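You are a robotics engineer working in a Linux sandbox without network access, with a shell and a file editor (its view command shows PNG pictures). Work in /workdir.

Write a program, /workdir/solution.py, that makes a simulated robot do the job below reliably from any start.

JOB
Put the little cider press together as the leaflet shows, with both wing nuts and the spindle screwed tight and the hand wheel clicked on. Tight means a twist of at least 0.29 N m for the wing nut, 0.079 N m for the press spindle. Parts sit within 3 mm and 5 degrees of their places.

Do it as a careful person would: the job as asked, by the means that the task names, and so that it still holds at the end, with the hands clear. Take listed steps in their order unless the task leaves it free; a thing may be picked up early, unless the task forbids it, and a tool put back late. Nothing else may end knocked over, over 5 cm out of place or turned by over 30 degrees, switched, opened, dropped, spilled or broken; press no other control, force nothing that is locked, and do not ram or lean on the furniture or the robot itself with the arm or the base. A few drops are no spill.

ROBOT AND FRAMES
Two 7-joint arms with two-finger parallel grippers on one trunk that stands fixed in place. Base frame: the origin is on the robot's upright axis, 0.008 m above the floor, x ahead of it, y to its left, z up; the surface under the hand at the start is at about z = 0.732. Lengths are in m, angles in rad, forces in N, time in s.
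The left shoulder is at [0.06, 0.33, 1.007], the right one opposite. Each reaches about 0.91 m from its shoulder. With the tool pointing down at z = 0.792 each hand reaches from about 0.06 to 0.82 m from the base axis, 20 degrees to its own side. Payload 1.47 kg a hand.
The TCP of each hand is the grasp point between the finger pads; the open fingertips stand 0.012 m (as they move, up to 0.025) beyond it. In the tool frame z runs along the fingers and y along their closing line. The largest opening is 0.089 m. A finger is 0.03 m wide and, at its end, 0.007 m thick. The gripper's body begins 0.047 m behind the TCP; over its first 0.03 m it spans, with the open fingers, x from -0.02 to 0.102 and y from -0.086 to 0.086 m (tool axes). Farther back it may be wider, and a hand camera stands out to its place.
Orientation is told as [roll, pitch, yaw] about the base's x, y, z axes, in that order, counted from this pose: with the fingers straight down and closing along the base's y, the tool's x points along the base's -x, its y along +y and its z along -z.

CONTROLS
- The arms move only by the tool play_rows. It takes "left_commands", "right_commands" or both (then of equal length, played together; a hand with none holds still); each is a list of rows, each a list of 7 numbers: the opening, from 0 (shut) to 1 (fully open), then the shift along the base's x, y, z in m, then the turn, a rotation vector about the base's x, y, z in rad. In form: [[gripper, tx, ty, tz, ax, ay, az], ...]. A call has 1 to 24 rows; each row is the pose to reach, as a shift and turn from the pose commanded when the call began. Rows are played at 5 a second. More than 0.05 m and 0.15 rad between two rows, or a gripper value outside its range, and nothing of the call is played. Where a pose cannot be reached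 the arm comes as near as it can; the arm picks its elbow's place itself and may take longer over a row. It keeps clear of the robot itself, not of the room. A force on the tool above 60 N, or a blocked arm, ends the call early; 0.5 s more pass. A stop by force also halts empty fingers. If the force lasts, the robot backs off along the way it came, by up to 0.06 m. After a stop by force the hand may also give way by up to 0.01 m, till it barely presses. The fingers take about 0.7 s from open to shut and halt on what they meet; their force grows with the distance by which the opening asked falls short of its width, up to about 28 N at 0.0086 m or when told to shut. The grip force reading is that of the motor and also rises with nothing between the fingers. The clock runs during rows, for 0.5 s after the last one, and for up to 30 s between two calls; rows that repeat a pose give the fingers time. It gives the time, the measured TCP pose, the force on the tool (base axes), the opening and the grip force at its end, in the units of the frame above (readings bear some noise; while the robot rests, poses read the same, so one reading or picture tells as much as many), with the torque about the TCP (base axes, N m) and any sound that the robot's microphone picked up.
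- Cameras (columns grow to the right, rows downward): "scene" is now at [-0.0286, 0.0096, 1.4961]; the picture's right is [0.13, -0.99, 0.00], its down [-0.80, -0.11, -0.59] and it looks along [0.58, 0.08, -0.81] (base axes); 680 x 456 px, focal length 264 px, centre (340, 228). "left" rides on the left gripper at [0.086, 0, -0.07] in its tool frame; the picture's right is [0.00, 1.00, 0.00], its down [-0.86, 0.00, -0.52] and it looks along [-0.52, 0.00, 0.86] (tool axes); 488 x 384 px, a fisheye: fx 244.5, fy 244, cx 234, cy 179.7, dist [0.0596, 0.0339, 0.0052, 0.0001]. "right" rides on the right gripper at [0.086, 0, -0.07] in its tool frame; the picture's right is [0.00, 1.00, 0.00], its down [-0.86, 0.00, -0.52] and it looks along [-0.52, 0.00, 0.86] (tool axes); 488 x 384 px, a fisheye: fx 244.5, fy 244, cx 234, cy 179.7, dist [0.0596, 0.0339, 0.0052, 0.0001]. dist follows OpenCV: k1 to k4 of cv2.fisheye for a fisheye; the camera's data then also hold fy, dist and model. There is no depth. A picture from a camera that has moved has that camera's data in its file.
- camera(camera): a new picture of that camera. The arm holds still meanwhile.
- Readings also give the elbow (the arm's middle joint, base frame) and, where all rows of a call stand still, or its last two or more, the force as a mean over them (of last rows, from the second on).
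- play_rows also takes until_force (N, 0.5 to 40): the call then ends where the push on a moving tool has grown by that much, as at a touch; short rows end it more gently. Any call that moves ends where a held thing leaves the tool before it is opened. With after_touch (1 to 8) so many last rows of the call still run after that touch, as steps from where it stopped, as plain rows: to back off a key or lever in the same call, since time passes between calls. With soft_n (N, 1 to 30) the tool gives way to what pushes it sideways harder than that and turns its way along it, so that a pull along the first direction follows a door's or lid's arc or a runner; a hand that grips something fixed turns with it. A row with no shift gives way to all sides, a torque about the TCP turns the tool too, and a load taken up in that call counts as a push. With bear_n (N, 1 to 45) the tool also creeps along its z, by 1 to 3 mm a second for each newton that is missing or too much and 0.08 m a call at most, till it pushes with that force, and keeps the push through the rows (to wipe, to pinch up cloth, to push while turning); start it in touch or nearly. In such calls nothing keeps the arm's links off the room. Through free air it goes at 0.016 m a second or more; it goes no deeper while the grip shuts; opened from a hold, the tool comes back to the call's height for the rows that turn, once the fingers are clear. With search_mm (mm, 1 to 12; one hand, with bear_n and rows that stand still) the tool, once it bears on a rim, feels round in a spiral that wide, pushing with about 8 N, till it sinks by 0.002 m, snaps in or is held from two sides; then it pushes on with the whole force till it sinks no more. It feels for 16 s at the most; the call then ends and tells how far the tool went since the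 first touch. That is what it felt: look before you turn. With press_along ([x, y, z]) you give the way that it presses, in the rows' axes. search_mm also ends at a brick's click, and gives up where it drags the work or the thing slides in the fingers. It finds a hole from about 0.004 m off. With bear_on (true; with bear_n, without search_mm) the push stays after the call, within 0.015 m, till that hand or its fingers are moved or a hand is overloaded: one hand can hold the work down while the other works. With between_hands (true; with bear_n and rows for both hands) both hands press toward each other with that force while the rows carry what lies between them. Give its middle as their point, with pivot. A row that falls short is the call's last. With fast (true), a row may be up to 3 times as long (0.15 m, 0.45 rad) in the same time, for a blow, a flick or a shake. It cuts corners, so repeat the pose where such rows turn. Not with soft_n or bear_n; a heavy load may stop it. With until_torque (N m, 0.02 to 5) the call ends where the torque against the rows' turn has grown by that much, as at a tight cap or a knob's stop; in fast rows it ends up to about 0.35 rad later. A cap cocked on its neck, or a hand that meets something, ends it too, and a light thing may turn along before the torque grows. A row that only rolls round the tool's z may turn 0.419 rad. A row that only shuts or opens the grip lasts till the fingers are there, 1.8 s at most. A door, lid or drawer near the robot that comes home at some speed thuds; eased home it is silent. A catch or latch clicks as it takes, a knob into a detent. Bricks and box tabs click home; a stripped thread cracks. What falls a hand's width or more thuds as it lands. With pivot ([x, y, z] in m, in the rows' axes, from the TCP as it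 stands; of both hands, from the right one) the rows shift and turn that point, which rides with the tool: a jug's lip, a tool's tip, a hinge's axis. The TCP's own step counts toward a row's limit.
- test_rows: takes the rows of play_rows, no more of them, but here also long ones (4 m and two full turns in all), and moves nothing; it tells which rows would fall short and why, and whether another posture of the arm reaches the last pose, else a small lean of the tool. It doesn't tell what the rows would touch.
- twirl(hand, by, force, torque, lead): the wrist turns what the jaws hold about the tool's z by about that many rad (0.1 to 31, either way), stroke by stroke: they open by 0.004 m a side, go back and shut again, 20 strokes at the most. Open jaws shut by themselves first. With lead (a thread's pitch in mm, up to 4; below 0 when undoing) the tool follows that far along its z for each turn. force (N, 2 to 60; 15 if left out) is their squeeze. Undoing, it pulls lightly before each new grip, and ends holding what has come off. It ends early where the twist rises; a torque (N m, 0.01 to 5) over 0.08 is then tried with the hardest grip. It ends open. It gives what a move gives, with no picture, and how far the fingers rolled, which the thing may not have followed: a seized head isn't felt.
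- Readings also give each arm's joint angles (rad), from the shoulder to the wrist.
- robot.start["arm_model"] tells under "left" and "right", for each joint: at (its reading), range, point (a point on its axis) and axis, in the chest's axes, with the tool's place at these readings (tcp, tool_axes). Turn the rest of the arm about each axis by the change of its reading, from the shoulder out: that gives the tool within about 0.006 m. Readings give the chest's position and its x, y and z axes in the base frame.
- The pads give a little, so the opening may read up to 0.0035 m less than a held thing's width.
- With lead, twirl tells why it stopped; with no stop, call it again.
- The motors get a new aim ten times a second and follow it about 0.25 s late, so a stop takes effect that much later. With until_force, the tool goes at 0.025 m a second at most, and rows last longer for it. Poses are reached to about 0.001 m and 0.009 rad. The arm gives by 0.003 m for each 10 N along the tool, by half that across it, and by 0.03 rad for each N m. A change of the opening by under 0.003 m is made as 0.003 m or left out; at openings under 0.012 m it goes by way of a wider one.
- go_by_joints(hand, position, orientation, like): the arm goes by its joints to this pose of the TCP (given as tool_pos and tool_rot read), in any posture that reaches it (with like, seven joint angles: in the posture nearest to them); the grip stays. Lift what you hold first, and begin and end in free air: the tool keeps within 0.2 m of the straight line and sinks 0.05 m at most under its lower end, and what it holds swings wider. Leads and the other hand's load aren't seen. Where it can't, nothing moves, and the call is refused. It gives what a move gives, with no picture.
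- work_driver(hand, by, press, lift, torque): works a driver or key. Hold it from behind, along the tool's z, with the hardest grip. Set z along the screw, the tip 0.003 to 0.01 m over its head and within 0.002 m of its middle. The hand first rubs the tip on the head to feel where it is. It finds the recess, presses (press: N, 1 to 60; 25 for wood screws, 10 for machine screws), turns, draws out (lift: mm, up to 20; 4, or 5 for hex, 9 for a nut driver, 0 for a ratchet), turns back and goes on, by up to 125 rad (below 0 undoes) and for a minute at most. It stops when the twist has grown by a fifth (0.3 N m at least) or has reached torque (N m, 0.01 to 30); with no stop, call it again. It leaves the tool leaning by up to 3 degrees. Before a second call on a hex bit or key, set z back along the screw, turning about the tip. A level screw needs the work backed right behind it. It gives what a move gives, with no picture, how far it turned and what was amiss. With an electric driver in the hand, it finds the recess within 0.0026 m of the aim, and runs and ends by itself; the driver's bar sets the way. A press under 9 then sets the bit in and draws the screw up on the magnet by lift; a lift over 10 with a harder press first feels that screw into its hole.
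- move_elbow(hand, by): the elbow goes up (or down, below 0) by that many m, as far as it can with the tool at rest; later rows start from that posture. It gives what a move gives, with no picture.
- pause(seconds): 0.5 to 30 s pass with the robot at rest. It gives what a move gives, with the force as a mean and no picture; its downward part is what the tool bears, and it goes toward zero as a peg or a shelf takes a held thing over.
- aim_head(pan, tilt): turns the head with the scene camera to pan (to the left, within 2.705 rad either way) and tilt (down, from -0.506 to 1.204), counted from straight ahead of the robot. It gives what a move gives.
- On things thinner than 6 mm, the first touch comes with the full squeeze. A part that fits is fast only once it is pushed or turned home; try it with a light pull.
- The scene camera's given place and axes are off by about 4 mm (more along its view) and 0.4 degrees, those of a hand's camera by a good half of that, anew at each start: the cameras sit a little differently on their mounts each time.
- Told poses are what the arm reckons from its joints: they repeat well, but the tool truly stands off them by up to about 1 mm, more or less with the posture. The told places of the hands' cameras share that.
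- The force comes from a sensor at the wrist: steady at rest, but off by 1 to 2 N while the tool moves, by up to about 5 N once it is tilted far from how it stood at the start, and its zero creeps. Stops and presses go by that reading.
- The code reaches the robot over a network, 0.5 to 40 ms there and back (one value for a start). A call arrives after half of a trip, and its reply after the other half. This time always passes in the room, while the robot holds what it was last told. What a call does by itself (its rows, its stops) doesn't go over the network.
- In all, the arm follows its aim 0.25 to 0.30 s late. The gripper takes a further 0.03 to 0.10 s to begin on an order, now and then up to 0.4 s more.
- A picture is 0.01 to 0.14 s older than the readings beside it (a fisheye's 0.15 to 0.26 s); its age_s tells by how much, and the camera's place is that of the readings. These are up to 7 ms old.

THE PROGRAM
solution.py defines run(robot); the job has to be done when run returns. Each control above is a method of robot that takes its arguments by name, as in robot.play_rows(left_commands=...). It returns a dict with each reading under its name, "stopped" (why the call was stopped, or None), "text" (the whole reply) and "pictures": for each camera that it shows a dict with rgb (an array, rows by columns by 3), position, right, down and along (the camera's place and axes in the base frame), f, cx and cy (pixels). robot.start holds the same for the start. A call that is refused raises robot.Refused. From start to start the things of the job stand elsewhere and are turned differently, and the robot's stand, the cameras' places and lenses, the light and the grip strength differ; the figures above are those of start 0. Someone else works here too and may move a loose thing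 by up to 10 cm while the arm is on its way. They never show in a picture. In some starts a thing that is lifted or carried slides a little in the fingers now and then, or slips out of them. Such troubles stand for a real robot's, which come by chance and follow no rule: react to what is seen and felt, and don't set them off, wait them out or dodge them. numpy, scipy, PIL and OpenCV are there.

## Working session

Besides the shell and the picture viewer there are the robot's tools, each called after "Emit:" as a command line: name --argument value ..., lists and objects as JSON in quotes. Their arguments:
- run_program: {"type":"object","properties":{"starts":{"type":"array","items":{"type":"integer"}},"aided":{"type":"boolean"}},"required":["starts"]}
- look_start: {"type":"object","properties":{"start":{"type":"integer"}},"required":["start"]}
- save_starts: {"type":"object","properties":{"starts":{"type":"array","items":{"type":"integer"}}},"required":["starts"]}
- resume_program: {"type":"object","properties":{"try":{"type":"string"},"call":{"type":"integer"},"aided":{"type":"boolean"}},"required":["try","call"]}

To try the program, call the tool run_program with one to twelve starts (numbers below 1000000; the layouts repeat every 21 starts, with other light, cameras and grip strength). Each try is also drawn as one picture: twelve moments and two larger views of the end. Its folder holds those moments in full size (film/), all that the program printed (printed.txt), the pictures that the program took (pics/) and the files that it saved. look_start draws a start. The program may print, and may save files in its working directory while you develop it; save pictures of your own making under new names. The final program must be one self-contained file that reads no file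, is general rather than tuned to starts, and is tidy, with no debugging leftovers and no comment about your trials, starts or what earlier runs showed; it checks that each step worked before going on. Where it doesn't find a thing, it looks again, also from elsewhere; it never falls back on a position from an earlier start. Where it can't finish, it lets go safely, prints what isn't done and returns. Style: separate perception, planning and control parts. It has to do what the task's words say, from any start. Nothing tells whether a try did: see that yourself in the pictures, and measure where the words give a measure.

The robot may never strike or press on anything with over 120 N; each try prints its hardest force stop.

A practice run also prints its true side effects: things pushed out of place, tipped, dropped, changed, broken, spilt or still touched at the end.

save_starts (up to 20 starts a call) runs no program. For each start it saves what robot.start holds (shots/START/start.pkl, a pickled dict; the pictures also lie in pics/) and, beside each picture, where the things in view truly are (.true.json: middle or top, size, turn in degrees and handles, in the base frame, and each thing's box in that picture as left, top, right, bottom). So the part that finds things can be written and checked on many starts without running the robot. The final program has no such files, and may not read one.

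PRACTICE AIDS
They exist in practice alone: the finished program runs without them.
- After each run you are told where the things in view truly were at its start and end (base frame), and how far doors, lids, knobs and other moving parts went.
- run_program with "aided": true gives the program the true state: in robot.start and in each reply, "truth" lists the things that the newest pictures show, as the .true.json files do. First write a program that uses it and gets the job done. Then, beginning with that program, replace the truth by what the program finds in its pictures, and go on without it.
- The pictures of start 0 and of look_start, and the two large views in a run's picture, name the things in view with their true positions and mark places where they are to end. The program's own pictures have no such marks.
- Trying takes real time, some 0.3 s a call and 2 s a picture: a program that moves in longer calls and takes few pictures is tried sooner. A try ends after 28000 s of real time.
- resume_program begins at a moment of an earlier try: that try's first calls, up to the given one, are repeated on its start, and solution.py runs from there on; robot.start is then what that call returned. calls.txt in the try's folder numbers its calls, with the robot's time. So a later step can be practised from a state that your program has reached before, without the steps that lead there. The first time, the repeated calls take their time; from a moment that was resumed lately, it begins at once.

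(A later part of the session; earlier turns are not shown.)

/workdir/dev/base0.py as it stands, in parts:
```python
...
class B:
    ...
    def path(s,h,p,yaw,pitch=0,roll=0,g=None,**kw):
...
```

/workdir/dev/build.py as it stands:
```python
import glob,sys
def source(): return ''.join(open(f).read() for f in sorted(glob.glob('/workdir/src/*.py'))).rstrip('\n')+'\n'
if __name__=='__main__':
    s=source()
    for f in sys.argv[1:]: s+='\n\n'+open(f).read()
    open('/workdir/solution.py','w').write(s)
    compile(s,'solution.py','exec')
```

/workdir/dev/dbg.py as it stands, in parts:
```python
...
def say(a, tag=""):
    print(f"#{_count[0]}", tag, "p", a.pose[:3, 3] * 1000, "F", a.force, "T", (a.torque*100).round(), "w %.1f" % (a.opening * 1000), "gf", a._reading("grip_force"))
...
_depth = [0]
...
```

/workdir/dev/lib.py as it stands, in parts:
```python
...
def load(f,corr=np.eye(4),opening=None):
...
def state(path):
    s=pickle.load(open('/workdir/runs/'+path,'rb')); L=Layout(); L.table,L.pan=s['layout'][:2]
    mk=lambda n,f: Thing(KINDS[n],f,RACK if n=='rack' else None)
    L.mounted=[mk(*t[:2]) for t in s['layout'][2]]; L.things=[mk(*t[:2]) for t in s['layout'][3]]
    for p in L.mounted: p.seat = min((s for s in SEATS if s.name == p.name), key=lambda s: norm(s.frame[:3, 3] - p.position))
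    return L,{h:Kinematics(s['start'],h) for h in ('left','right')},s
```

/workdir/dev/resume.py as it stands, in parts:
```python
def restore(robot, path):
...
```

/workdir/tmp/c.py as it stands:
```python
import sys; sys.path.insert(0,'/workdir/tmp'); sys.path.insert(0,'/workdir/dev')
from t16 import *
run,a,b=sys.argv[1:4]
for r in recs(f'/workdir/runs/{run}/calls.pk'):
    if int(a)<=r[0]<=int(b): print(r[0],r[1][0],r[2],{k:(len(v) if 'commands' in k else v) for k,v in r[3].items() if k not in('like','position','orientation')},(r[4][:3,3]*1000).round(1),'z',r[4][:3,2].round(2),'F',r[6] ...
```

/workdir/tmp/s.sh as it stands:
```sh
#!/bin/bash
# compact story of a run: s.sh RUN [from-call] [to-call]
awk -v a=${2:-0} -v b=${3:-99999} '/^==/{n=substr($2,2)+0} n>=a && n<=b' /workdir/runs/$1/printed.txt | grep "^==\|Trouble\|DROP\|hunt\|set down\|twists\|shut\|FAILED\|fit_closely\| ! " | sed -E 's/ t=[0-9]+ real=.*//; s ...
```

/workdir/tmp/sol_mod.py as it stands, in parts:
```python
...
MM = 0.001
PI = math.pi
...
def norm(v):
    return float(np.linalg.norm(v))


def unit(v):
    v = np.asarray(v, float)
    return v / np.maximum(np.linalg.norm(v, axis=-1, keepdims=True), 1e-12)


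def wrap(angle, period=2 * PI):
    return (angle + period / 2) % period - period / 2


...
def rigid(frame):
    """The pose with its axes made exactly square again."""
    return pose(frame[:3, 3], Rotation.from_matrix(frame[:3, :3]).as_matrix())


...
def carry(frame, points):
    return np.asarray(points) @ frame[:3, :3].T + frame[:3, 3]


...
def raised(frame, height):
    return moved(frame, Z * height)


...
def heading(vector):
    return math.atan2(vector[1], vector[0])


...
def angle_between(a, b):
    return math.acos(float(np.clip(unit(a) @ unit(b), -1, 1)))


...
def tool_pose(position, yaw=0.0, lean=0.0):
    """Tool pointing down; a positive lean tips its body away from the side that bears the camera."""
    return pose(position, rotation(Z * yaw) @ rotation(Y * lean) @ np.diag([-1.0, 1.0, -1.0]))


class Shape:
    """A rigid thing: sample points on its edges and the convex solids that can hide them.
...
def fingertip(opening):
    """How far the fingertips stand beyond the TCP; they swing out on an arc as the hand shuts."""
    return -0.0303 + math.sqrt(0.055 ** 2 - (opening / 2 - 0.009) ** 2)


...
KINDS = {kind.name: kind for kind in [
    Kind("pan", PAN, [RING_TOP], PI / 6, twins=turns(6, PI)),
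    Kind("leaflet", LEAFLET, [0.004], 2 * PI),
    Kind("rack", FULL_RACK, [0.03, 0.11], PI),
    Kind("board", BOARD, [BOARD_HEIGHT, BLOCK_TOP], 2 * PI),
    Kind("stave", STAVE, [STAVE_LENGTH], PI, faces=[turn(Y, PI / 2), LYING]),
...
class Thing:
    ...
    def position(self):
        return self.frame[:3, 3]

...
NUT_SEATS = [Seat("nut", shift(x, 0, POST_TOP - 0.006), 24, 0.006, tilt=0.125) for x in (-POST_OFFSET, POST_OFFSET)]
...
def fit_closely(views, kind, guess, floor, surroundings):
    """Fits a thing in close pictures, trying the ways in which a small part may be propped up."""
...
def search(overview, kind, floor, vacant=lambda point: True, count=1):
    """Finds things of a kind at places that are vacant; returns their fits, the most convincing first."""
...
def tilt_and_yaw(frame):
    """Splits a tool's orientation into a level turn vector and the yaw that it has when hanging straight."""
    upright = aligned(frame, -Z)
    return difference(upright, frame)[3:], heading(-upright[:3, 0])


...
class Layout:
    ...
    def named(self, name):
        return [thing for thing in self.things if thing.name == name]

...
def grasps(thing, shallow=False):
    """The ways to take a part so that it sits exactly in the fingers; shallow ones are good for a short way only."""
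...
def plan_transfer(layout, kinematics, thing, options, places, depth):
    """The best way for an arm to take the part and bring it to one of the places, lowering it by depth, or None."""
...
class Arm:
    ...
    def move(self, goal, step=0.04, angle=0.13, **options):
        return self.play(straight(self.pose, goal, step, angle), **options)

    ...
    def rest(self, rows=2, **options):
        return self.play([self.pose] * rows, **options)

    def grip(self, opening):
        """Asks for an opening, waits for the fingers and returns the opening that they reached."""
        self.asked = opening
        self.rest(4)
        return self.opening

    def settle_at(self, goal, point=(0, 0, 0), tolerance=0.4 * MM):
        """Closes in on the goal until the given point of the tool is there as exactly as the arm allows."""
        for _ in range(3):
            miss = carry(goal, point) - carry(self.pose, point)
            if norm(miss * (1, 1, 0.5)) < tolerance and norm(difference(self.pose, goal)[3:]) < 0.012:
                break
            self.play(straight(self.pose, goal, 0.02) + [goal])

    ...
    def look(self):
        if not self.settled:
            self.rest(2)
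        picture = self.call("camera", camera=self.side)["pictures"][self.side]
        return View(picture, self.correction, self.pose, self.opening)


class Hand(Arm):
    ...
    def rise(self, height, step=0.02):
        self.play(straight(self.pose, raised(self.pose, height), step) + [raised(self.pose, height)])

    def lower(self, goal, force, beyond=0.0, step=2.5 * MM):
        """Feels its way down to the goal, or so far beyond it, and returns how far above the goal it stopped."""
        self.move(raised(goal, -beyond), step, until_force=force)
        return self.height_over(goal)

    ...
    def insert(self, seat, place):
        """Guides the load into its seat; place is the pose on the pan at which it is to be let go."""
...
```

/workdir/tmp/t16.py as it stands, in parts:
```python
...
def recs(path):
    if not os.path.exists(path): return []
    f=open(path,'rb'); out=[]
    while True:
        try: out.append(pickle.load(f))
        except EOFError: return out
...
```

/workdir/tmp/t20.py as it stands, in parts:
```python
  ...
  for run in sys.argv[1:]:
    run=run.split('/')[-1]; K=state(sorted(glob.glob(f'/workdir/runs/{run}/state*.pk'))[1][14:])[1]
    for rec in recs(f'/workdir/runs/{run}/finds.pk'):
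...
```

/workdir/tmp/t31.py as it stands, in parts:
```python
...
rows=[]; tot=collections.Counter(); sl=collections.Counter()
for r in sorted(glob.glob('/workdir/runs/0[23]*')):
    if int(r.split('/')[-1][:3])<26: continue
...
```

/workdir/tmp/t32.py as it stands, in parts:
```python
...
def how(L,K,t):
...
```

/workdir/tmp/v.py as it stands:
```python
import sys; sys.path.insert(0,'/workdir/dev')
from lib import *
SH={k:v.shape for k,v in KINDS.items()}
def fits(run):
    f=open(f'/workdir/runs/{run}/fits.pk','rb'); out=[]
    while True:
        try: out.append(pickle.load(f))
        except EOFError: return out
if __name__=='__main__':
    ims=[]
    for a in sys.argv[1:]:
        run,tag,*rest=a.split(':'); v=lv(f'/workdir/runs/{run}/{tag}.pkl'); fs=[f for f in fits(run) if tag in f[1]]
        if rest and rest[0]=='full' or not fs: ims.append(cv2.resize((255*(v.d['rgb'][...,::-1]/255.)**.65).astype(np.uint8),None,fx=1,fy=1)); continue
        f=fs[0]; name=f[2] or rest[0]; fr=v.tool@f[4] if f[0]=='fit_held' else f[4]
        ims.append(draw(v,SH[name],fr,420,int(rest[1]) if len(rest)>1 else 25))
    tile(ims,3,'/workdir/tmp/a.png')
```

View /workdir/tmp/a.png

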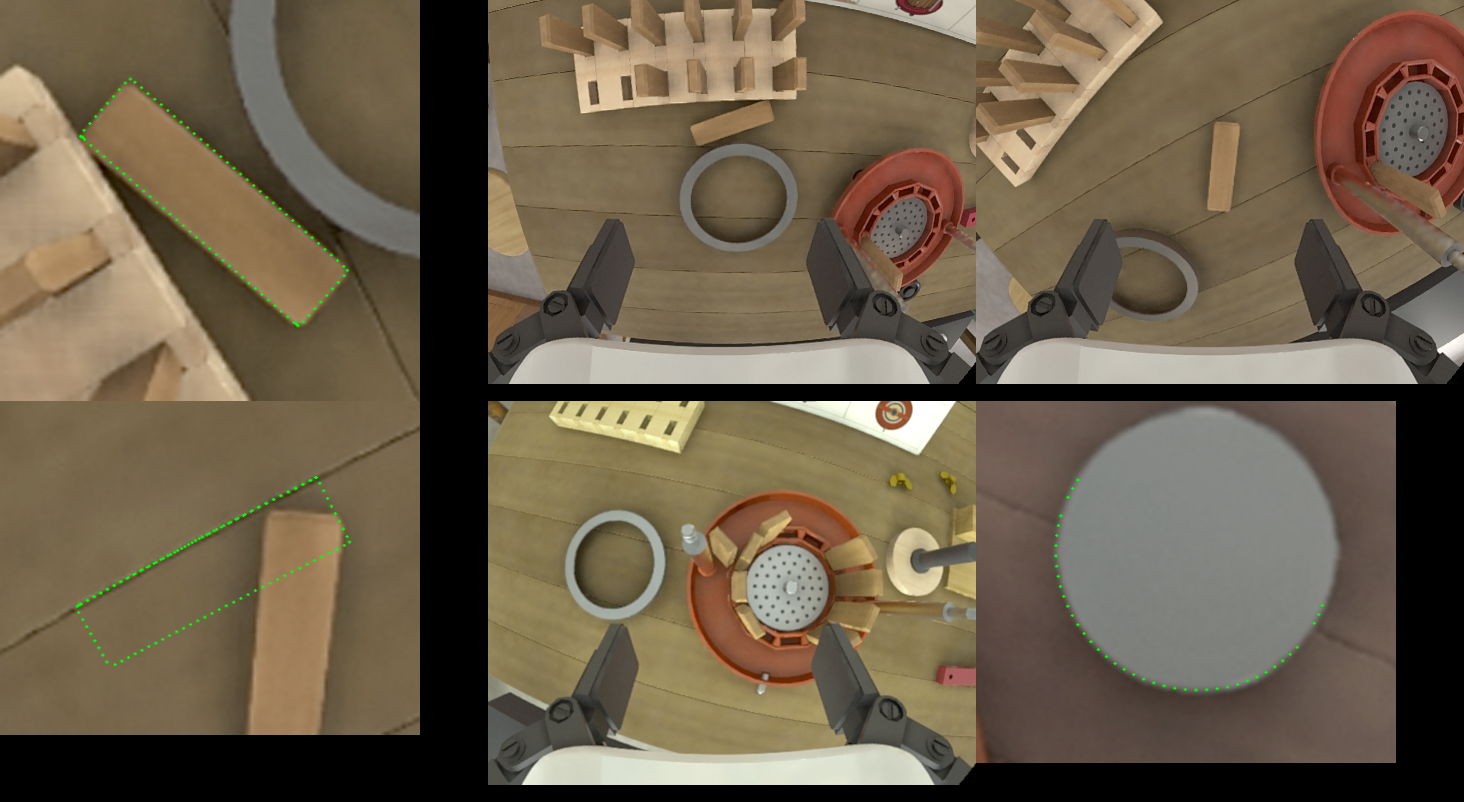

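```bash
cd /workdir && for r in 58 70; do n=$(grep -m1 "mounting the nut" runs/037_start$r/printed.txt | sed -E 's/== #([0-9]+).*/\1/'); bash tmp/s.sh 037_start$r $n | cut -c1-640 | head -8; done; awk '/mounting the wheel/{f=1} f' runs/037_start70/printed.txt | cut -c1-170 | head -24
```

```text
== #658 mounting the nut; close v0667r sup 0.65 [611.8 -322.1 750.9]; #685 shut 46.1 tilt 9; #694 set down at [480 -330 750.7]; close v0698r sup 0.66 [482.8 -333 750.5]; #713 shut 44.8 tilt 0; #720 r ! stopped in row 11 (right hand): the held thing left the tool; ;Trouble: the nut has slipped out of the fingers.
== #721 mounting the nut; #723 r ! heard: thud, thud, thud, thud; hunt v0724r 0.05 [656 -301 765] t23 0.04 [658 -286 770] t119 0.00 [443 -332 750] t122; hunt v0730r 0.09 [661 -309 768] t59 0.09 [659 -306 764] t33 0.07 [659 -300 759] t49; hunt v0741r 0.00 [465 -265 753] t0 0.00 [251 -449 753] t0 0.00 [414 -347 750] t122; hunt v0747r 0.09 [663 -291 768] t55 0.07 [667 -304 761] t31 0.05 [657 -302 770] t90; hunt v0754r 0.00 [465 -25 952] t0 0.00 [251 -209 753] t0 0.00 [414 -107 750] t122; hunt v0764r 0.11 [680 -298 770] t58 0.11 [674 -306 768] t101 0.00 [691 -449 753] t0; hunt v0777r 0.11 [680 -279 769] t91 0.06 [660 -305 756] t28 0.00 
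== #873 mounting the nut; hunt v0879r 0.07 [657 -302 769] t50 0.00 [649 -453 751] t90 0.00 [632 -508 753] t0; hunt v0888r 0.11 [676 -284 757] t132 0.10 [666 -301 768] t96 0.09 [659 -307 768] t76; hunt v0895r 0.00 [465 -265 753] t0 0.00 [251 -449 753] t0 0.00 [414 -347 750] t122; hunt v0905r 0.09 [667 -286 765] t86 0.07 [660 -295 756] t99 0.05 [671 -303 756] t11; hunt v0913r 0.00 [465 -25 952] t0 0.00 [251 -209 753] t0 0.00 [414 -107 750] t122; hunt v0924r 0.12 [673 -305 768] t98 0.11 [673 -298 764] t40 0.08 [659 -300 761] t19; hunt v0938r 0.11 [682 -279 770] t97 0.06 [661 -307 755] t27 0.00 [859 -336 751] t90; hunt v0949l 0.00 [685 
== #1033 mounting the nut; hunt v1039r 0.06 [654 -303 769] t50 0.05 [661 -306 768] t25 0.00 [469 -355 751] t90; hunt v1048r 0.10 [677 -282 755] t72 0.09 [661 -305 767] t61 0.07 [658 -305 760] t9; hunt v1055r 0.00 [465 -265 753] t0 0.00 [251 -449 753] t0 0.00 [414 -347 750] t122; hunt v1065r 0.09 [668 -295 755] t136 0.07 [658 -300 767] t94 0.05 [674 -301 763] t22; hunt v1073r 0.00 [465 -25 952] t0 0.00 [251 -209 753] t0 0.00 [414 -107 750] t122; hunt v1084r 0.12 [674 -298 765] t48 0.12 [679 -300 771] t47 0.00 [747 -507 751] t90; hunt v1098r 0.11 [683 -278 772] t97 0.06 [660 -304 755] t8 0.00 [854 -107 750] t122; hunt v1109l 0.00 [685
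== #1193 mounting the nut; hunt v1199r 0.07 [656 -302 769] t47 0.00 [443 -332 750] t122 0.00 [538 -392 750] t122; hunt v1208r 0.10 [674 -287 761] t65 0.10 [666 -300 762] t50 0.07 [659 -307 770] t104; hunt v1215r 0.00 [465 -265 753] t0 0.00 [251 -449 753] t0 0.00 [414 -347 750] t122; hunt v1225r 0.08 [670 -271 768] t98 0.06 [660 -289 765] t91 0.05 [673 -303 755] t22; hunt v1233r 0.00 [465 -25 952] t0 0.00 [251 -209 753] t0 0.00 [414 -107 750] t122; hunt v1244r 0.12 [677 -297 769] t46 0.11 [668 -303 766] t102 0.00 [720 -361 753] t0; hunt v1258r 0.11 [685 -277 770] t96 0.07 [662 -307 756] t32 0.00 [655 -205 762] t0; hunt v1269l 0.00 [6
== #1360 mounting the nut; hunt v1366r 0.07 [660 -299 768] t50 0.06 [650 -303 768] t123 0.05 [653 -295 774] t129; hunt v1375r 0.10 [673 -297 768] t48 0.09 [662 -302 759] t78 0.08 [660 -302 762] t120; hunt v1382r 0.00 [465 -265 753] t0 0.00 [251 -449 753] t0 0.00 [414 -347 750] t122; hunt v1392r 0.08 [673 -276 761] t10 0.05 [669 -301 755] t15 0.05 [656 -295 766] t123; hunt v1400r 0.00 [465 -25 952] t0 0.00 [251 -209 753] t0 0.00 [414 -107 750] t122; hunt v1411r 0.12 [683 -289 758] t88 0.10 [674 -304 771] t79 0.00 [925 -471 753] t0; hunt v1425r 0.11 [685 -277 769] t97 0.06 [661 -303 753] t40 0.00 [854 -107 750] t122; hunt v1436l 0.00 
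== #1522 mounting the nut; hunt v1528r 0.06 [662 -302 765] t59 0.06 [659 -297 768] t62 0.06 [653 -304 775] t95; hunt v1537r 0.11 [674 -285 760] t61 0.10 [672 -301 771] t104 0.08 [659 -304 761] t82; hunt v1544r 0.00 [465 -265 753] t0 0.00 [251 -449 753] t0 0.00 [414 -347 750] t122; hunt v1554r 0.08 [664 -281 771] t60 0.07 [659 -292 769] t60 0.05 [665 -306 757] t66; hunt v1562r 0.00 [465 -25 952] t0 0.00 [251 -209 753] t0 0.00 [414 -107 750] t122; hunt v1573r 0.14 [675 -299 768] t47 0.12 [677 -305 773] t89 0.00 [855 -504 753] t0; hunt v1587r 0.10 [685 -275 769] t101 0.07 [659 -305 754] t14 0.00 [655 -205 762] t0; hunt v1598l 0.00 [685

== #917 mounting the nut; close v0923r sup 0.52 [793.8 -207.1 749.5]; #937 shut 43.1 tilt 26; #946 set down at [480 -300 750.3]; close v0956r sup 0.61 [482.8 -300.4 749.7]; #976 shut 44.8 tilt 0; #984 set down at [450 -330 744.6]; close v0988r sup 0.54 [449.9 -333.1 740.3]; #999 shut 45.6 tilt 17
== #1015 screwing the nut tight; twists S.. 0 25 18 19 26 26 28 42 47 36 52 43 63 57 61 tilt 0.3
== #1092 mounting the nut; close v1096r sup 0.65 [773.7 -84 750.6]; #1118 shut 45.9 tilt 34; #1129 set down at [450 -300 750.3]; close v1139r sup 0.61 [452.8 -298.6 749.4]; #1152 shut 44.8 tilt 0; #1161 set down at [480 -300 744.6]; close v1165r sup 0.52 [478 -304.1 740.7]; #1176 shut 45.6 tilt 17
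== #1196 screwing the nut tight; twists S.. 0 24 27 31 34 35 38 42 45 47 50 53 56 tilt 0.3
== #1271 mounting the spindle; close v1275r sup 0.44 [635.6 -246.7 765.8]; #1287 shut 28.3 tilt 9
== #1304 screwing the spindle tight; twists S.. 8 6 14 27 29 34 36 tilt 0.3
== #1376 mounting the wheel; close v1382r sup 0.55 [535.8 -375.4 741.1]; #1395 shut 55.7 tilt 2
== #1376 mounting the wheel t=2697 real=3033
   fit_closely wheel v1382r v1387r sup 0.55 n 436 at [ 535.8 -375.4  741.1] d [-0.8 -0.7  0.9] [ 0.  -0.4  0.1]
   fit_resting wheel v1392r sup 0.50 n 243 at [ 535.8 -374.7  741.1] d [-0.   0.7 -0. ] [3.3 0.2 0.1]
   #1394 lower 5N left -0.6 dxy [ 0.1 -0.4] F [ 0.3 -0.9  0.8]
   #1395 shut 55.7 F [ 0.1 -1.   0.6] tilt 2
   fit_held  v1398r sup 0.50 n 229 at [-0.4 -0.2 24.2] d [-0.4 -0.2  1. ] [-0.   1.5 -0. ]
   fit_press  v1398r sup 0.59 n 1180 at [443.   71.7 740.1] d [ 0.  -0.2 -1.2] [ 0.   0.  -0.1]
   #1400 lower 5N left 0.5 dxy [0.1 0.2] F [ 0.4 -1.2  1.2]
   fit_press  v1405r v1407r sup 0.60 n 2266 at [443.   71.7 741.4] d [-0.   0.1  0.1] [0. 0. 0.]
   fit_seated  v1405r v1407r sup 0.61 n 437 at [442.6  71.9 957.2] d [-0.4  0.1  0.8] [-0.4  0.   0. ]
== #1407 clicking the wheel on t=2767 real=3086
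   #1409 lower 3N left -0.8 dxy [0.2 0.6] F [ 0.2 -0.9  1.2]
Trouble: the wheel does not click on.
== #1416 clicking the wheel on t=2787 real=3131
   #1418 lower 3N left -0.7 dxy [0.2 0.5] F [ 0.3 -1.1  1. ]
Trouble: the wheel does not click on.
== #1425 clicking the wheel on t=2804 real=3178
   #1427 lower 3N left -1.0 dxy [0.3 0.3] F [ 0.7 -0.7  1. ]
Trouble: the wheel does not click on.
== #1434 clicking the wheel on t=2822 real=3226
   #1436 lower 3N left -0.9 dxy [0.6 0. ] F [ 0.4 -0.9  1.2]
Trouble: the wheel does not click on.
== #1443 clicking the wheel on t=2840 real=3276
   #1445 lower 3N left -0.9 dxy [0.2 0.3] F [ 0.4 -0.9  1. ]
```

```bash
cd /workdir && python3 tmp/c.py 037_start70 1400 1402 | cut -c1-220; python3 tmp/c.py 037_start70 1409 1414 | cut -c1-250;  python3 tmp/c.py 037_start65 1521 1525 | cut -c1-250; echo; python3 tmp/c.py 037_start58 713 721 | cut -c1-200; grep "v071[0-9]r" runs/037_start58/printed.txt | cut -c1-150; python3 - <<'E'
import glob,re
import sys; sys.path.insert(0,'/workdir/tmp'); sys.path.insert(0,'/workdir/dev')
from t16 import *
for r in sorted(glob.glob('/workdir/runs/03*')):
    try: R=list(recs(r+'/calls.pk'))
    except: continue
    t=open(r+'/printed.txt').read(); m=re.search(r'#(\d+) \w ! heard: snap',t)
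    if m:
        c=[x for x in R if x[0]==int(m[1])][0]; print(r[-11:],c[3].get('bear_n'),end='; ')
E
```

```text
1400 r play_rows {'right_commands': 17, 'until_force': 5} [442.7  71.6 979.8] z [ 0.04  0.01 -1.  ] F [ 0.4 -1.2  1.2] w 55.7  stopped in row 16 (right hand): the force on the tool changed by as mu []
1401 r play_rows {'right_commands': 4} [442.8  70.9 980. ] z [ 0.04  0.01 -1.  ] F [ 0.5 -1.1  0.5] w 72.8  None []
1402 r play_rows {'right_commands': 4} [ 442.4   71.3 1019.4] z [ 0.04  0.01 -1.  ] F [ 0.5 -0.8  0.5] w 72.8  None []
1409 r play_rows {'right_commands': 12, 'until_force': 3} [442.8  72.5 999.4] z [-0. -0. -1.] F [ 0.2 -0.9  1.2] w 0.0  stopped in row 11 (right hand): the force on the tool changed by as mu []
1410 r play_rows {'right_commands': 8, 'bear_n': 15} [443.   72.6 999. ] z [ 0.01  0.   -1.  ] F [-1.8 -4.7 13.8] w 0.0  None []
1411 r play_rows {'right_commands': 8, 'bear_n': 25} [442.6  72.5 998.8] z [ 0.01  0.   -1.  ] F [-4.8 -8.2 23.9] w 0.0  None []
1412 r play_rows {'right_commands': 8, 'bear_n': 35} [442.6  72.5 998.6] z [ 0.01  0.   -1.  ] F [ -9.7 -12.8  34.6] w 0.0  None []
1413 r play_rows {'right_commands': 8, 'bear_n': 45} [442.5  72.5 998.4] z [ 0.02  0.   -1.  ] F [-12.5 -16.   44.7] w 0.0  None []
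1414 r play_rows {'right_commands': 8, 'bear_n': 45} [442.5  72.5 998.4] z [ 0.02  0.   -1.  ] F [-10.5 -14.8  44. ] w 0.0  None []
1521 r play_rows {'right_commands': 13, 'until_force': 3} [501.7  24.9 998.6] z [-0. -0. -1.] F [-0.1  0.1  0.1] w 0.0  stopped in row 11 (right hand): the force on the tool changed by as mu []
1522 r play_rows {'right_commands': 8, 'bear_n': 15} [501.9  25.1 998.2] z [ 0.01  0.   -1.  ] F [-4.4 -3.7 15.2] w 0.0  None []
1523 r play_rows {'right_commands': 8, 'bear_n': 25} [501.9  25.  998. ] z [ 0.01  0.   -1.  ] F [-7.4 -6.3 24.8] w 0.0  None []
1524 r play_rows {'right_commands': 8, 'bear_n': 35} [501.9  24.9 997.8] z [ 0.01  0.01 -1.  ] F [-10.8  -9.4  34.5] w 0.0  None []
1525 r play_rows {'right_commands': 8, 'bear_n': 45} [501.3  24.8 996.8] z [ 0.01  0.01 -1.  ] F [-15.2 -13.   44.4] w 0.0  None []

713 r play_rows {'right_commands': 4} [ 471.2 -344.3  765.5] z [-0.  0. -1.] F [ 0.6  0.2 -0.1] w 44.8  None []
714 r play_rows {'right_commands': 3} [ 471.5 -343.6  795.6] z [-0.  0. -1.] F [ 0.7  0.4 -0.9] w 44.8  None []
715 r play_rows {'right_commands': 24} [ 476.1 -358.7  895.4] z [ 0.01  0.66 -0.75] F [ 0.4  0.8 -0.7] w 44.8  None []
716 r play_rows {'right_commands': 14} [ 479.7 -367.9  895.9] z [ 0.01  0.93 -0.37] F [ 0.5  0.9 -0.7] w 44.8  None []
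717 r play_rows {'right_commands': 6, 'until_force': 7} [ 480.  -368.   785.6] z [ 0.01  0.93 -0.37] F [ 0.2  0.8 -0.6] w 44.8  None []
718 r play_rows {'right_commands': 2} [ 479.8 -367.9  785.8] z [ 0.01  0.93 -0.37] F [ 0.4  0.9 -0.6] w 44.8  None []
720 r play_rows {'right_commands': 11, 'until_force': 4} [ 479.4 -367.2  765.3] z [ 0.01  0.93 -0.38] F [ 0.6  0.9 -0.1] w 3.6  stopped in row 11 (right hand): the held thing left the tool; the comm [
721 r play_rows {'right_commands': 4} [ 479.3 -367.2  805.3] z [ 0.01  0.92 -0.38] F [ 0.3  0.7 -0.5] w 3.6  None []
   fit_held  v0719r sup 0.69 n 126 at [-17.2  -0.1  15.1] d [-0.6 -0.2  0.2] [-0.   0.7  0.1]Traceback (most recent call last):
  File "<stdin>", line 9, in <module>
IndexError: list index out of range
```

```bash
cd /workdir && grep -n "BOARD_HEIGHT\b.*=\|^BOARD\|^WHEEL\|^PLATE\|WHEEL_HUB.*=\|PLATE_HEIGHT.*=" -A1 src/30_models.py | cut -c1-170; cat > tmp/t33.py <<'E'
import sys; sys.path.insert(0,'/workdir/tmp'); sys.path.insert(0,'/workdir/dev')
from t32 import *
from v import fits
seen={}
for r in sorted(glob.glob('/workdir/runs/0[23]*'),reverse=True):
    n=int(r.split('start')[-1])%21
    if n in seen or '036' in r or '034' in r: continue
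    S=[s for s in sorted(glob.glob(r+'/state*.pk')) if pickle.load(open(s,'rb'))['label']=='mounting the nut']
    if not S: continue
    try: L,K,s=state(S[0][14:]); F=[f for f in fits(r[14:]) if f[2]=='nut' and f[0]=='fit_closely' and f[5]>.4]
    except Exception as e: continue
    seen[n]=1
    for t in L.named('nut'):
        g=[f for f in F if norm(f[4][:2,3]-t.position[:2])<.02]
        if g: t.frame=g[0][4]
    for t in L.named('nut'):
        d=[[bool(plan_transfer(L,K[h],t,grasps(t),[L.pan@p for p in seat.places],seat.depth)) for h in K] for seat in NUT_SEATS]
        d=[any(x) for x in d]
        print(n,r[14:].replace('_start',':'),((t.position-Z*L.table)*1000).round(),'roll %.0f tilt %.0f'%(np.degrees(np.arcsin(t.frame[2,0])),np.degrees(t.tilt)),'direct' if all(d) else how(L,K,t).split(' at')[0],flush=True)
E
python3 tmp/t33.py | sort -n
```

```text
102:    shape = Shape(5 * MM).prism(rectangle(0.15, 0.12, -0.045, -0.030), 0, BOARD_HEIGHT, foot=False)
103-    shape.spacing = 3 * MM
--
121:DISC_RADIUS, PLATE_HEIGHT, RAM_HEIGHT = 0.0536, 0.020, 0.118
122-BEAM_WIDTH, BEAM_HEIGHT = 0.030, 0.017
--
125:WHEEL_RADIUS, WHEEL_HEIGHT, WHEEL_HUB = 0.0275, 0.016, 0.0198
126:BOARD_HEIGHT, BLOCK_TOP = 0.0085, 0.046
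127-
--
135:PLATE = (Shape(4 * MM).circle(DISC_RADIUS, 0.005).solid(polygon(DISC_RADIUS, 16), 0, 0.005)
136-         .join(Shape().cylinder(0.008, 0.005, PLATE_HEIGHT)))
--
139:WHEEL = Shape().cylinder(WHEEL_RADIUS, 0, WHEEL_HEIGHT).circle(0.0215, WHEEL_HEIGHT).circle(0.012, WHEEL_HUB)
140-
0 032:42 [ 608. -209.   20.] roll 1 tilt 90 tier 10 r w24 lean 9 -> 9 (y 0) tilt 90
0 032:42 [ 745. -231.   11.] roll 1 tilt 90 direct
1 032:43 [ 766. -235.    9.] roll -2 tilt 89 direct
1 032:43 [ 770. -175.    9.] roll 0 tilt 91 direct
2 037:65 [ 694. -333.   17.] roll 16 tilt 89 tier 10 r w24 lean 9 -> 9 (y -1) tilt 90
2 037:65 [ 816. -430.    8.] roll -0 tilt 88 tier 10 r w24 lean 17 -> 17 (y 2) tilt 90
3 032:45 [ 568. -413.   11.] roll -1 tilt 89 direct
3 032:45 [ 613. -363.   10.] roll -17 tilt 90 tier 10 r w12 lean 9 -> 9 (y -0) tilt 90
4 035:46 [ 728. -315.   18.] roll 17 tilt 89 tier 7 r w14 lean 9 -> 65 (y 25) tilt 32
4 035:46 [ 811. -175.    9.] roll -2 tilt 89 tier 8 r w46 lean 26 -> 25 (y 0) tilt 90
5 035:47 [ 631. -272.   10.] roll 0 tilt 87 direct
5 035:47 [ 643. -337.   11.] roll 1 tilt 88 direct
6 035:48 [ 594. -392.   10.] roll 1 tilt 89 direct
6 035:48 [ 728. -266.   10.] roll 16 tilt 89 tier 10 r w12 lean 9 -> 9 (y 1) tilt 90
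7 037:70 [ 794. -207.    8.] roll -2 tilt 89 tier 10 r w44 lean 26 -> 25 (y -0) tilt 90
7 037:70 [774. -84.   9.] roll 1 tilt 91 direct
8 035:50 [ 432. -351.    9.] roll 1 tilt 88 direct
8 035:50 [ 578. -465.    9.] roll -18 tilt 88 tier 10 r w24 lean 26 -> 26 (y 2) tilt 90
9 035:51 [ 789. -126.    8.] roll 0 tilt 88 direct
9 035:51 [ 833. -259.    9.] roll 1 tilt 89 tier 8 r w46 lean 43 -> 42 (y -0) tilt 90
10 035:52 [ 619. -103.   10.] roll -0 tilt 89 direct
10 035:52 [ 692. -172.    9.] roll -0 tilt 90 direct
11 025:32 [ 523. -138.   10.] roll 2 tilt 90 direct
11 025:32 [ 630. -419.    8.] roll -1 tilt 89 direct
12 032:54 [ 650. -266.    8.] roll 0 tilt 88 direct
12 032:54 [ 794. -366.    9.] roll 1 tilt 89 direct
13 037:55 [ 608. -145.   11.] roll 2 tilt 90 direct
13 037:55 [ 723. -302.   19.] roll 1 tilt 92 direct
14 032:35 [ 663. -238.   14.] roll 1 tilt 122 tier 11 r w22 lean 34 -> 34 (y 0) tilt 122
14 032:35 [ 721. -355.   19.] roll 5 tilt 90 tier 2 r w46 lean 0 -> 68 (y -0) tilt 22
16 037:58 [ 612. -322.    9.] roll 0 tilt 89 direct
16 037:58 [ 682. -295.    9.] roll -2 tilt 91 tier 10 r w12 lean 17 -> 17 (y 1) tilt 90
17 037:59 [ 452. -325.    9.] roll -0 tilt 91 direct
17 037:59 [ 626. -401.   18.] roll 14 tilt 89 tier 2 r w45 lean 0 -> 67 (y 0) tilt 22
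18 035:39 [ 742. -322.   10.] roll -0 tilt 90 direct
18 035:39 [ 786. -206.   13.] roll 1 tilt 121 tier 11 r w20 lean 17 -> 17 (y 0) tilt 121
19 032:40 [ 743. -145.   10.] roll -0 tilt 91 direct
19 032:40 [ 788. -267.   10.] roll -1 tilt 89 direct
20 032:41 [ 605. -458.   11.] roll 0 tilt 90 direct
20 032:41 [ 811. -248.   10.] roll -0 tilt 90 direct
```

```bash
cd /workdir && cat dev/resume.py; grep -n "^def fingertip" -A5 src/*.py; grep -n "^def tool_pose" -A5 src/10_geometry.py; python3 tmp/c.py 037_start58 706 712 | cut -c1-150; grep "v070[0-9]r\|v071[0-2]r" runs/037_start58/printed.txt | cut -c1-150; python3 - <<'E'
import sys; sys.path.insert(0,'/workdir/tmp')
from v import *
f=[f for f in fits('037_start58') if f[2]=='nut' and f[0]=='fit_resting'][1]; print(f[1],repr(np.round(f[4],5).tolist()))
E
```

```text
def restore(robot, path):
    s = _pk.load(open('/workdir/' + path, 'rb')); st = int(path.split('start')[1].split('/')[0]) % 21
    base = _pk.load(open('/workdir/shots/%d/start.pkl' % min(st, 19), 'rb'))
    robot.start = {**base, **s.get('start', {})}; job = Job(robot); L = job.layout
    L.table, L.pan = s['layout'][:2]
    def mk(n, f, *flags):
        t = Thing(KINDS[n], f, RACK if n == 'rack' else None)
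        if flags: t.doubtful, t.lost = flags
        return t
    L.mounted = [mk(*t) for t in s['layout'][2]]; L.things = [mk(*t) for t in s['layout'][3]]
    for p in L.mounted: p.seat = min((s for s in SEATS if s.name == p.name), key=lambda s: norm(s.frame[:3, 3] - p.position))
    for side, h in job.hands.items(): h.correction, h.asked = s['hands'][side]
    job.hands['left'].call('pause', seconds=.5)
    return job
def go_on(robot, path, stop=None):
    job = restore(robot, path); steps = list(job.steps()); label = _pk.load(open('/workdir/' + path, 'rb'))['label']
    n = len(job.layout.mounted); i = 0
    while n: n -= steps[i][0].startswith('mounting'); i += 1
    while steps[i][0] != label: i += 1
    for l, s in steps[i:]:
        if stop and stop in l: break
        if not job.persist(s): print('Not done', l); break
    job.persist(job.withdraw); _final(robot)
src/30_models.py:8:def fingertip(opening):
src/30_models.py-9-    """How far the fingertips stand beyond the TCP; they swing out on an arc as the hand shuts."""
src/30_models.py-10-    return -0.0303 + math.sqrt(0.055 ** 2 - (opening / 2 - 0.009) ** 2)
src/30_models.py-11-
src/30_models.py-12-
src/30_models.py-13-def hand_boxes(opening):
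144:def tool_pose(position, yaw=0.0, lean=0.0):
145-    """Tool pointing down; a positive lean tips its body away from the side that bears the camera."""
146-    return pose(position, rotation(Z * yaw) @ rotation(Y * lean) @ np.diag([-1.0, 1.0, -1.0]))
147-
148-
706 r play_rows {'right_commands': 5, 'until_force': 7} [ 471.1 -345.1  805. ] z [-0.  0. -1.] F [ 0.7  0.2 -0.2] w 60.1  None []
707 r play_rows {'right_commands': 2} [ 471.  -345.1  805.2] z [-0.  0. -1.] F [ 0.7  0.2 -0.2] w 60.1  None []
709 r play_rows {'right_commands': 2} [ 470.1 -345.3  792.4] z [ 0. -0. -1.] F [ 0.8  0.5 -0.1] w 60.1  None []
710 r play_rows {'right_commands': 2} [ 471.6 -344.3  792.9] z [-0.  0. -1.] F [ 0.6  0.2 -0.2] w 60.1  None []
711 r play_rows {'right_commands': 2} [ 470.3 -344.8  792.9] z [ 0.  0. -1.] F [ 0.7  0.3 -0.4] w 60.1  None []
712 r play_rows {'right_commands': 12, 'until_force': 5} [ 471.1 -344.2  765.2] z [-0.  0. -1.] F [ 0.9  0.2 -0.4] w 60.1  None []
   fit_closely nut v0698r v0703r sup 0.66 n 284 at [ 482.8 -333.   750.5] d [ 1.5 -2.9 -0.2] [12.3 12.9  0.3]
   fit_resting nut v0708r sup 0.69 n 140 at [ 482.7 -332.4  750.5] d [-0.1  0.6 -0. ] [ 0.1 -0.6  0.5]
['v0708r'] [[0.68165, 0.20785, -0.70153, 0.4827], [-0.67039, -0.20671, -0.71264, -0.33241], [-0.29314, 0.95607, -0.00156, 0.75052], [0.0, 0.0, 0.0, 1.0]]
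```

```bash
cd /workdir && cat > tmp/x.py <<'E'
def run(robot):
    job=restore(robot,'runs/037_start58/state0658.pk'); h=job.hands['right']; L=job.layout; h.asked=.06
    f=rigid(np.array([[0.68165, 0.20785, -0.70153, 0.4827], [-0.67039, -0.20671, -0.71264, -0.33241], [-0.29314, 0.95607, -0.00156, 0.75052], [0.0, 0.0, 0.0, 1.0]]))
    def see(tag):
        nonlocal f
        _depth[0]+=1; r=fit_closely([h.look()],KINDS['nut'],f,L.table,Shape()); _depth[0]-=1
        f=r.frame; print(tag,'roll %.1f tilt %.1f sup %.2f'%(np.degrees(np.arcsin(f[2,0])),np.degrees(angle_between(f[:3,2],Z)),r.support),f[:3,3]*1000)
    def tool(op,side=0):
        c=carry(f,(0,0,0.012))+(0.009*f[2,0]+side)*unit(f[:3,0]*(1,1,0)); c[2]=L.table+0.011+fingertip(op)
        y=tilt_and_yaw(h.pose)[1]; return tool_pose(c,y+wrap(heading(f[:3,2])-y,PI))
    see('start')
    for i,(op,force,step) in enumerate([(.03,3,1),(.03,3,5),(.034,6,1),(.026,3,1),(.034,2,.5),(.03,6,10)]):
        if abs(f[2,0])<.1:
            t=tool(0,.024*(-1)**i); h.grip(0); h.settle_at(raised(t,.012)); h.lower(raised(t,-.006),2); h.move(raised(tool(.06),.04)); h.grip(.06); see('rolled')
        t=tool(op); h.grip(op); h.settle_at(raised(t,.014)); h.lower(t,force,.004,1.5*MM); h.rest(3); say(h,'pressed')
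        h.rise(.005,step*MM); h.rise(.035); h.grip(.06); see('after'); h.rest(15); see('later')
    print('.'*300)
E
python3 dev/build.py dev/dbg.py dev/resume.py tmp/x.py
```

```text
(no output)
```

Emit:
resume_program --try "037_start58" --call 707

```text
start 58: the program ran to its end; ended at 1538 s after 71 calls; force stops 0; side effects: none; picture: runs/038_start58/film.png
truly, at the start (base frame, m): press pan middle [0.568, 0.155, 0.848], turned -88.0 degrees; oak stave middle [0.663, 0.545, 0.802], turned -81.0 degrees; oak stave middle [0.718, 0.553, 0.802], turned -81.0 degrees; oak stave middle [0.669, 0.503, 0.802], turned -81.0 degrees; oak stave middle [0.725, 0.512, 0.802], turned -81.0 degrees; oak stave middle [0.676, 0.462, 0.802], turned -81.0 degrees; oak stave middle [0.731, 0.471, 0.802], turned -81.0 degrees; oak stave middle [0.683, 0.42, 0.802], turned -81.0 degrees; oak stave middle [0.738, 0.429, 0.802], turned -81.0 degrees; oak stave middle [0.689, 0.379, 0.802], turned -81.0 degrees; oak stave middle [0.745, 0.388, 0.802], turned -81.0 degrees; oak stave middle [0.696, 0.337, 0.802], turned -81.0 degrees; oak stave middle [0.751, 0.346, 0.802], turned -81.0 degrees; drain plate middle [0.539, 0.604, 0.752], turned -154.0 degrees; basket hoop middle [0.471, 0.426, 0.752], turned 101.0 degrees; press ram middle [0.625, -0.041, 0.801], turned -88.0 degrees
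truly, at the end (base frame, m): press pan middle [0.438, 0.082, 0.848], turned -88.0 degrees; oak stave middle [0.495, 0.13, 0.822], turned -133.0 degrees; oak stave middle [0.514, 0.068, 0.822], turned -13.0 degrees; oak stave middle [0.468, 0.019, 0.822], turned 107.0 degrees; oak stave middle [0.512, 0.101, 0.822], turned -163.0 degrees; oak stave middle [0.465, 0.146, 0.822], turned -103.0 degrees; oak stave middle [0.497, 0.038, 0.822], turned -43.0 degrees; oak stave middle [0.431, 0.146, 0.822], turned -74.0 degrees; oak stave middle [0.403, 0.035, 0.822], turned -134.0 degrees; oak stave middle [0.433, 0.018, 0.822], turned -103.0 degrees; oak stave middle [0.385, 0.098, 0.822], turned 167.0 degrees; oak stave middle [0.401, 0.128, 0.822], turned 137.0 degrees; oak stave middle [0.386, 0.064, 0.822], turned -163.0 degrees; drain plate middle [0.449, 0.082, 0.782], turned -40.0 degrees; basket hoop middle [0.449, 0.082, 0.864], turned 130.0 degrees; press ram middle [0.449, 0.083, 0.837], turned 1.0 degrees
start roll -17.1 tilt 90.3 sup 0.67 [ 482.5 -332.6  750.5]
   #8 lower 3N left 0.4 dxy [0.6 0.2] F [0.9 0.5 0. ]
#9 pressed p [ 472.9 -339.   777.5] F [ 0.8  0.4 -0.3] T [-5. 12.  1.] w 30.0 gf 0.1
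after roll -16.8 tilt 89.9 sup 0.70 [ 484.4 -333.6  749.7]
later roll -16.8 tilt 90.3 sup 0.72 [ 484.3 -333.7  749.9]
   #20 lower 3N left 0.2 dxy [ 0.6 -0.1] F [ 0.5  0.4 -0.1]
#21 pressed p [ 474.8 -340.6  777.3] F [0.6 0.3 0.1] T [-4.  8.  1.] w 30.0 gf 0.1
after roll -16.2 tilt 90.0 sup 0.67 [ 485.8 -334.7  749.7]
later roll -16.2 tilt 90.0 sup 0.70 [ 485.8 -334.6  749.5]
   #31 lower 6N left 0.3 dxy [0.8 0.7] F [0.8 0.4 0.1]
#32 pressed p [ 476.2 -340.9  777.2] F [0.6 0.5 0. ] T [-7.  8.  0.] w 34.0 gf 0.1
after roll -16.6 tilt 90.2 sup 0.67 [ 487.8 -334.6  749.6]
later roll -16.2 tilt 90.3 sup 0.69 [ 488.1 -334.7  749.4]
   #41 lower 3N left 0.5 dxy [ 0.3 -0.2] F [0.9 0.5 0.3]
#42 pressed p [ 478.2 -341.7  777.7] F [0.5 0.2 0.1] T [-2.  8.  0.] w 26.0 gf 0.1
after roll -16.6 tilt 90.6 sup 0.70 [ 487.9 -335.1  750.2]
later roll -16.2 tilt 90.7 sup 0.70 [ 488.  -335.1  750. ]
   #52 lower 2N left 0.3 dxy [-0.1  0.3] F [ 0.9  0.5 -0.1]
#53 pressed p [ 477.8 -341.6  777.1] F [ 0.7  0.5 -0.2] T [-7. 12.  2.] w 34.0 gf 0.1
after roll -16.5 tilt 90.0 sup 0.70 [ 488.7 -335.5  749.8]
later roll -16.5 tilt 90.0 sup 0.72 [ 488.9 -335.3  749.4]
   #64 lower 6N left 0.4 dxy [0.6 0.3] F [0.4 0.3 0.4]
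#65 pressed p [ 479.5 -341.9  777.5] F [ 0.3  0.2 -0.1] T [-3.  4.  1.] w 30.0 gf 0.1
after roll 16.7 tilt 89.9 sup 0.69 [ 487.9 -333.1  749.6]
later roll 16.7 tilt 90.2 sup 0.70 [ 487.9 -332.9  749.4]
............................................................................................................................................................................................................................................................................................................
```

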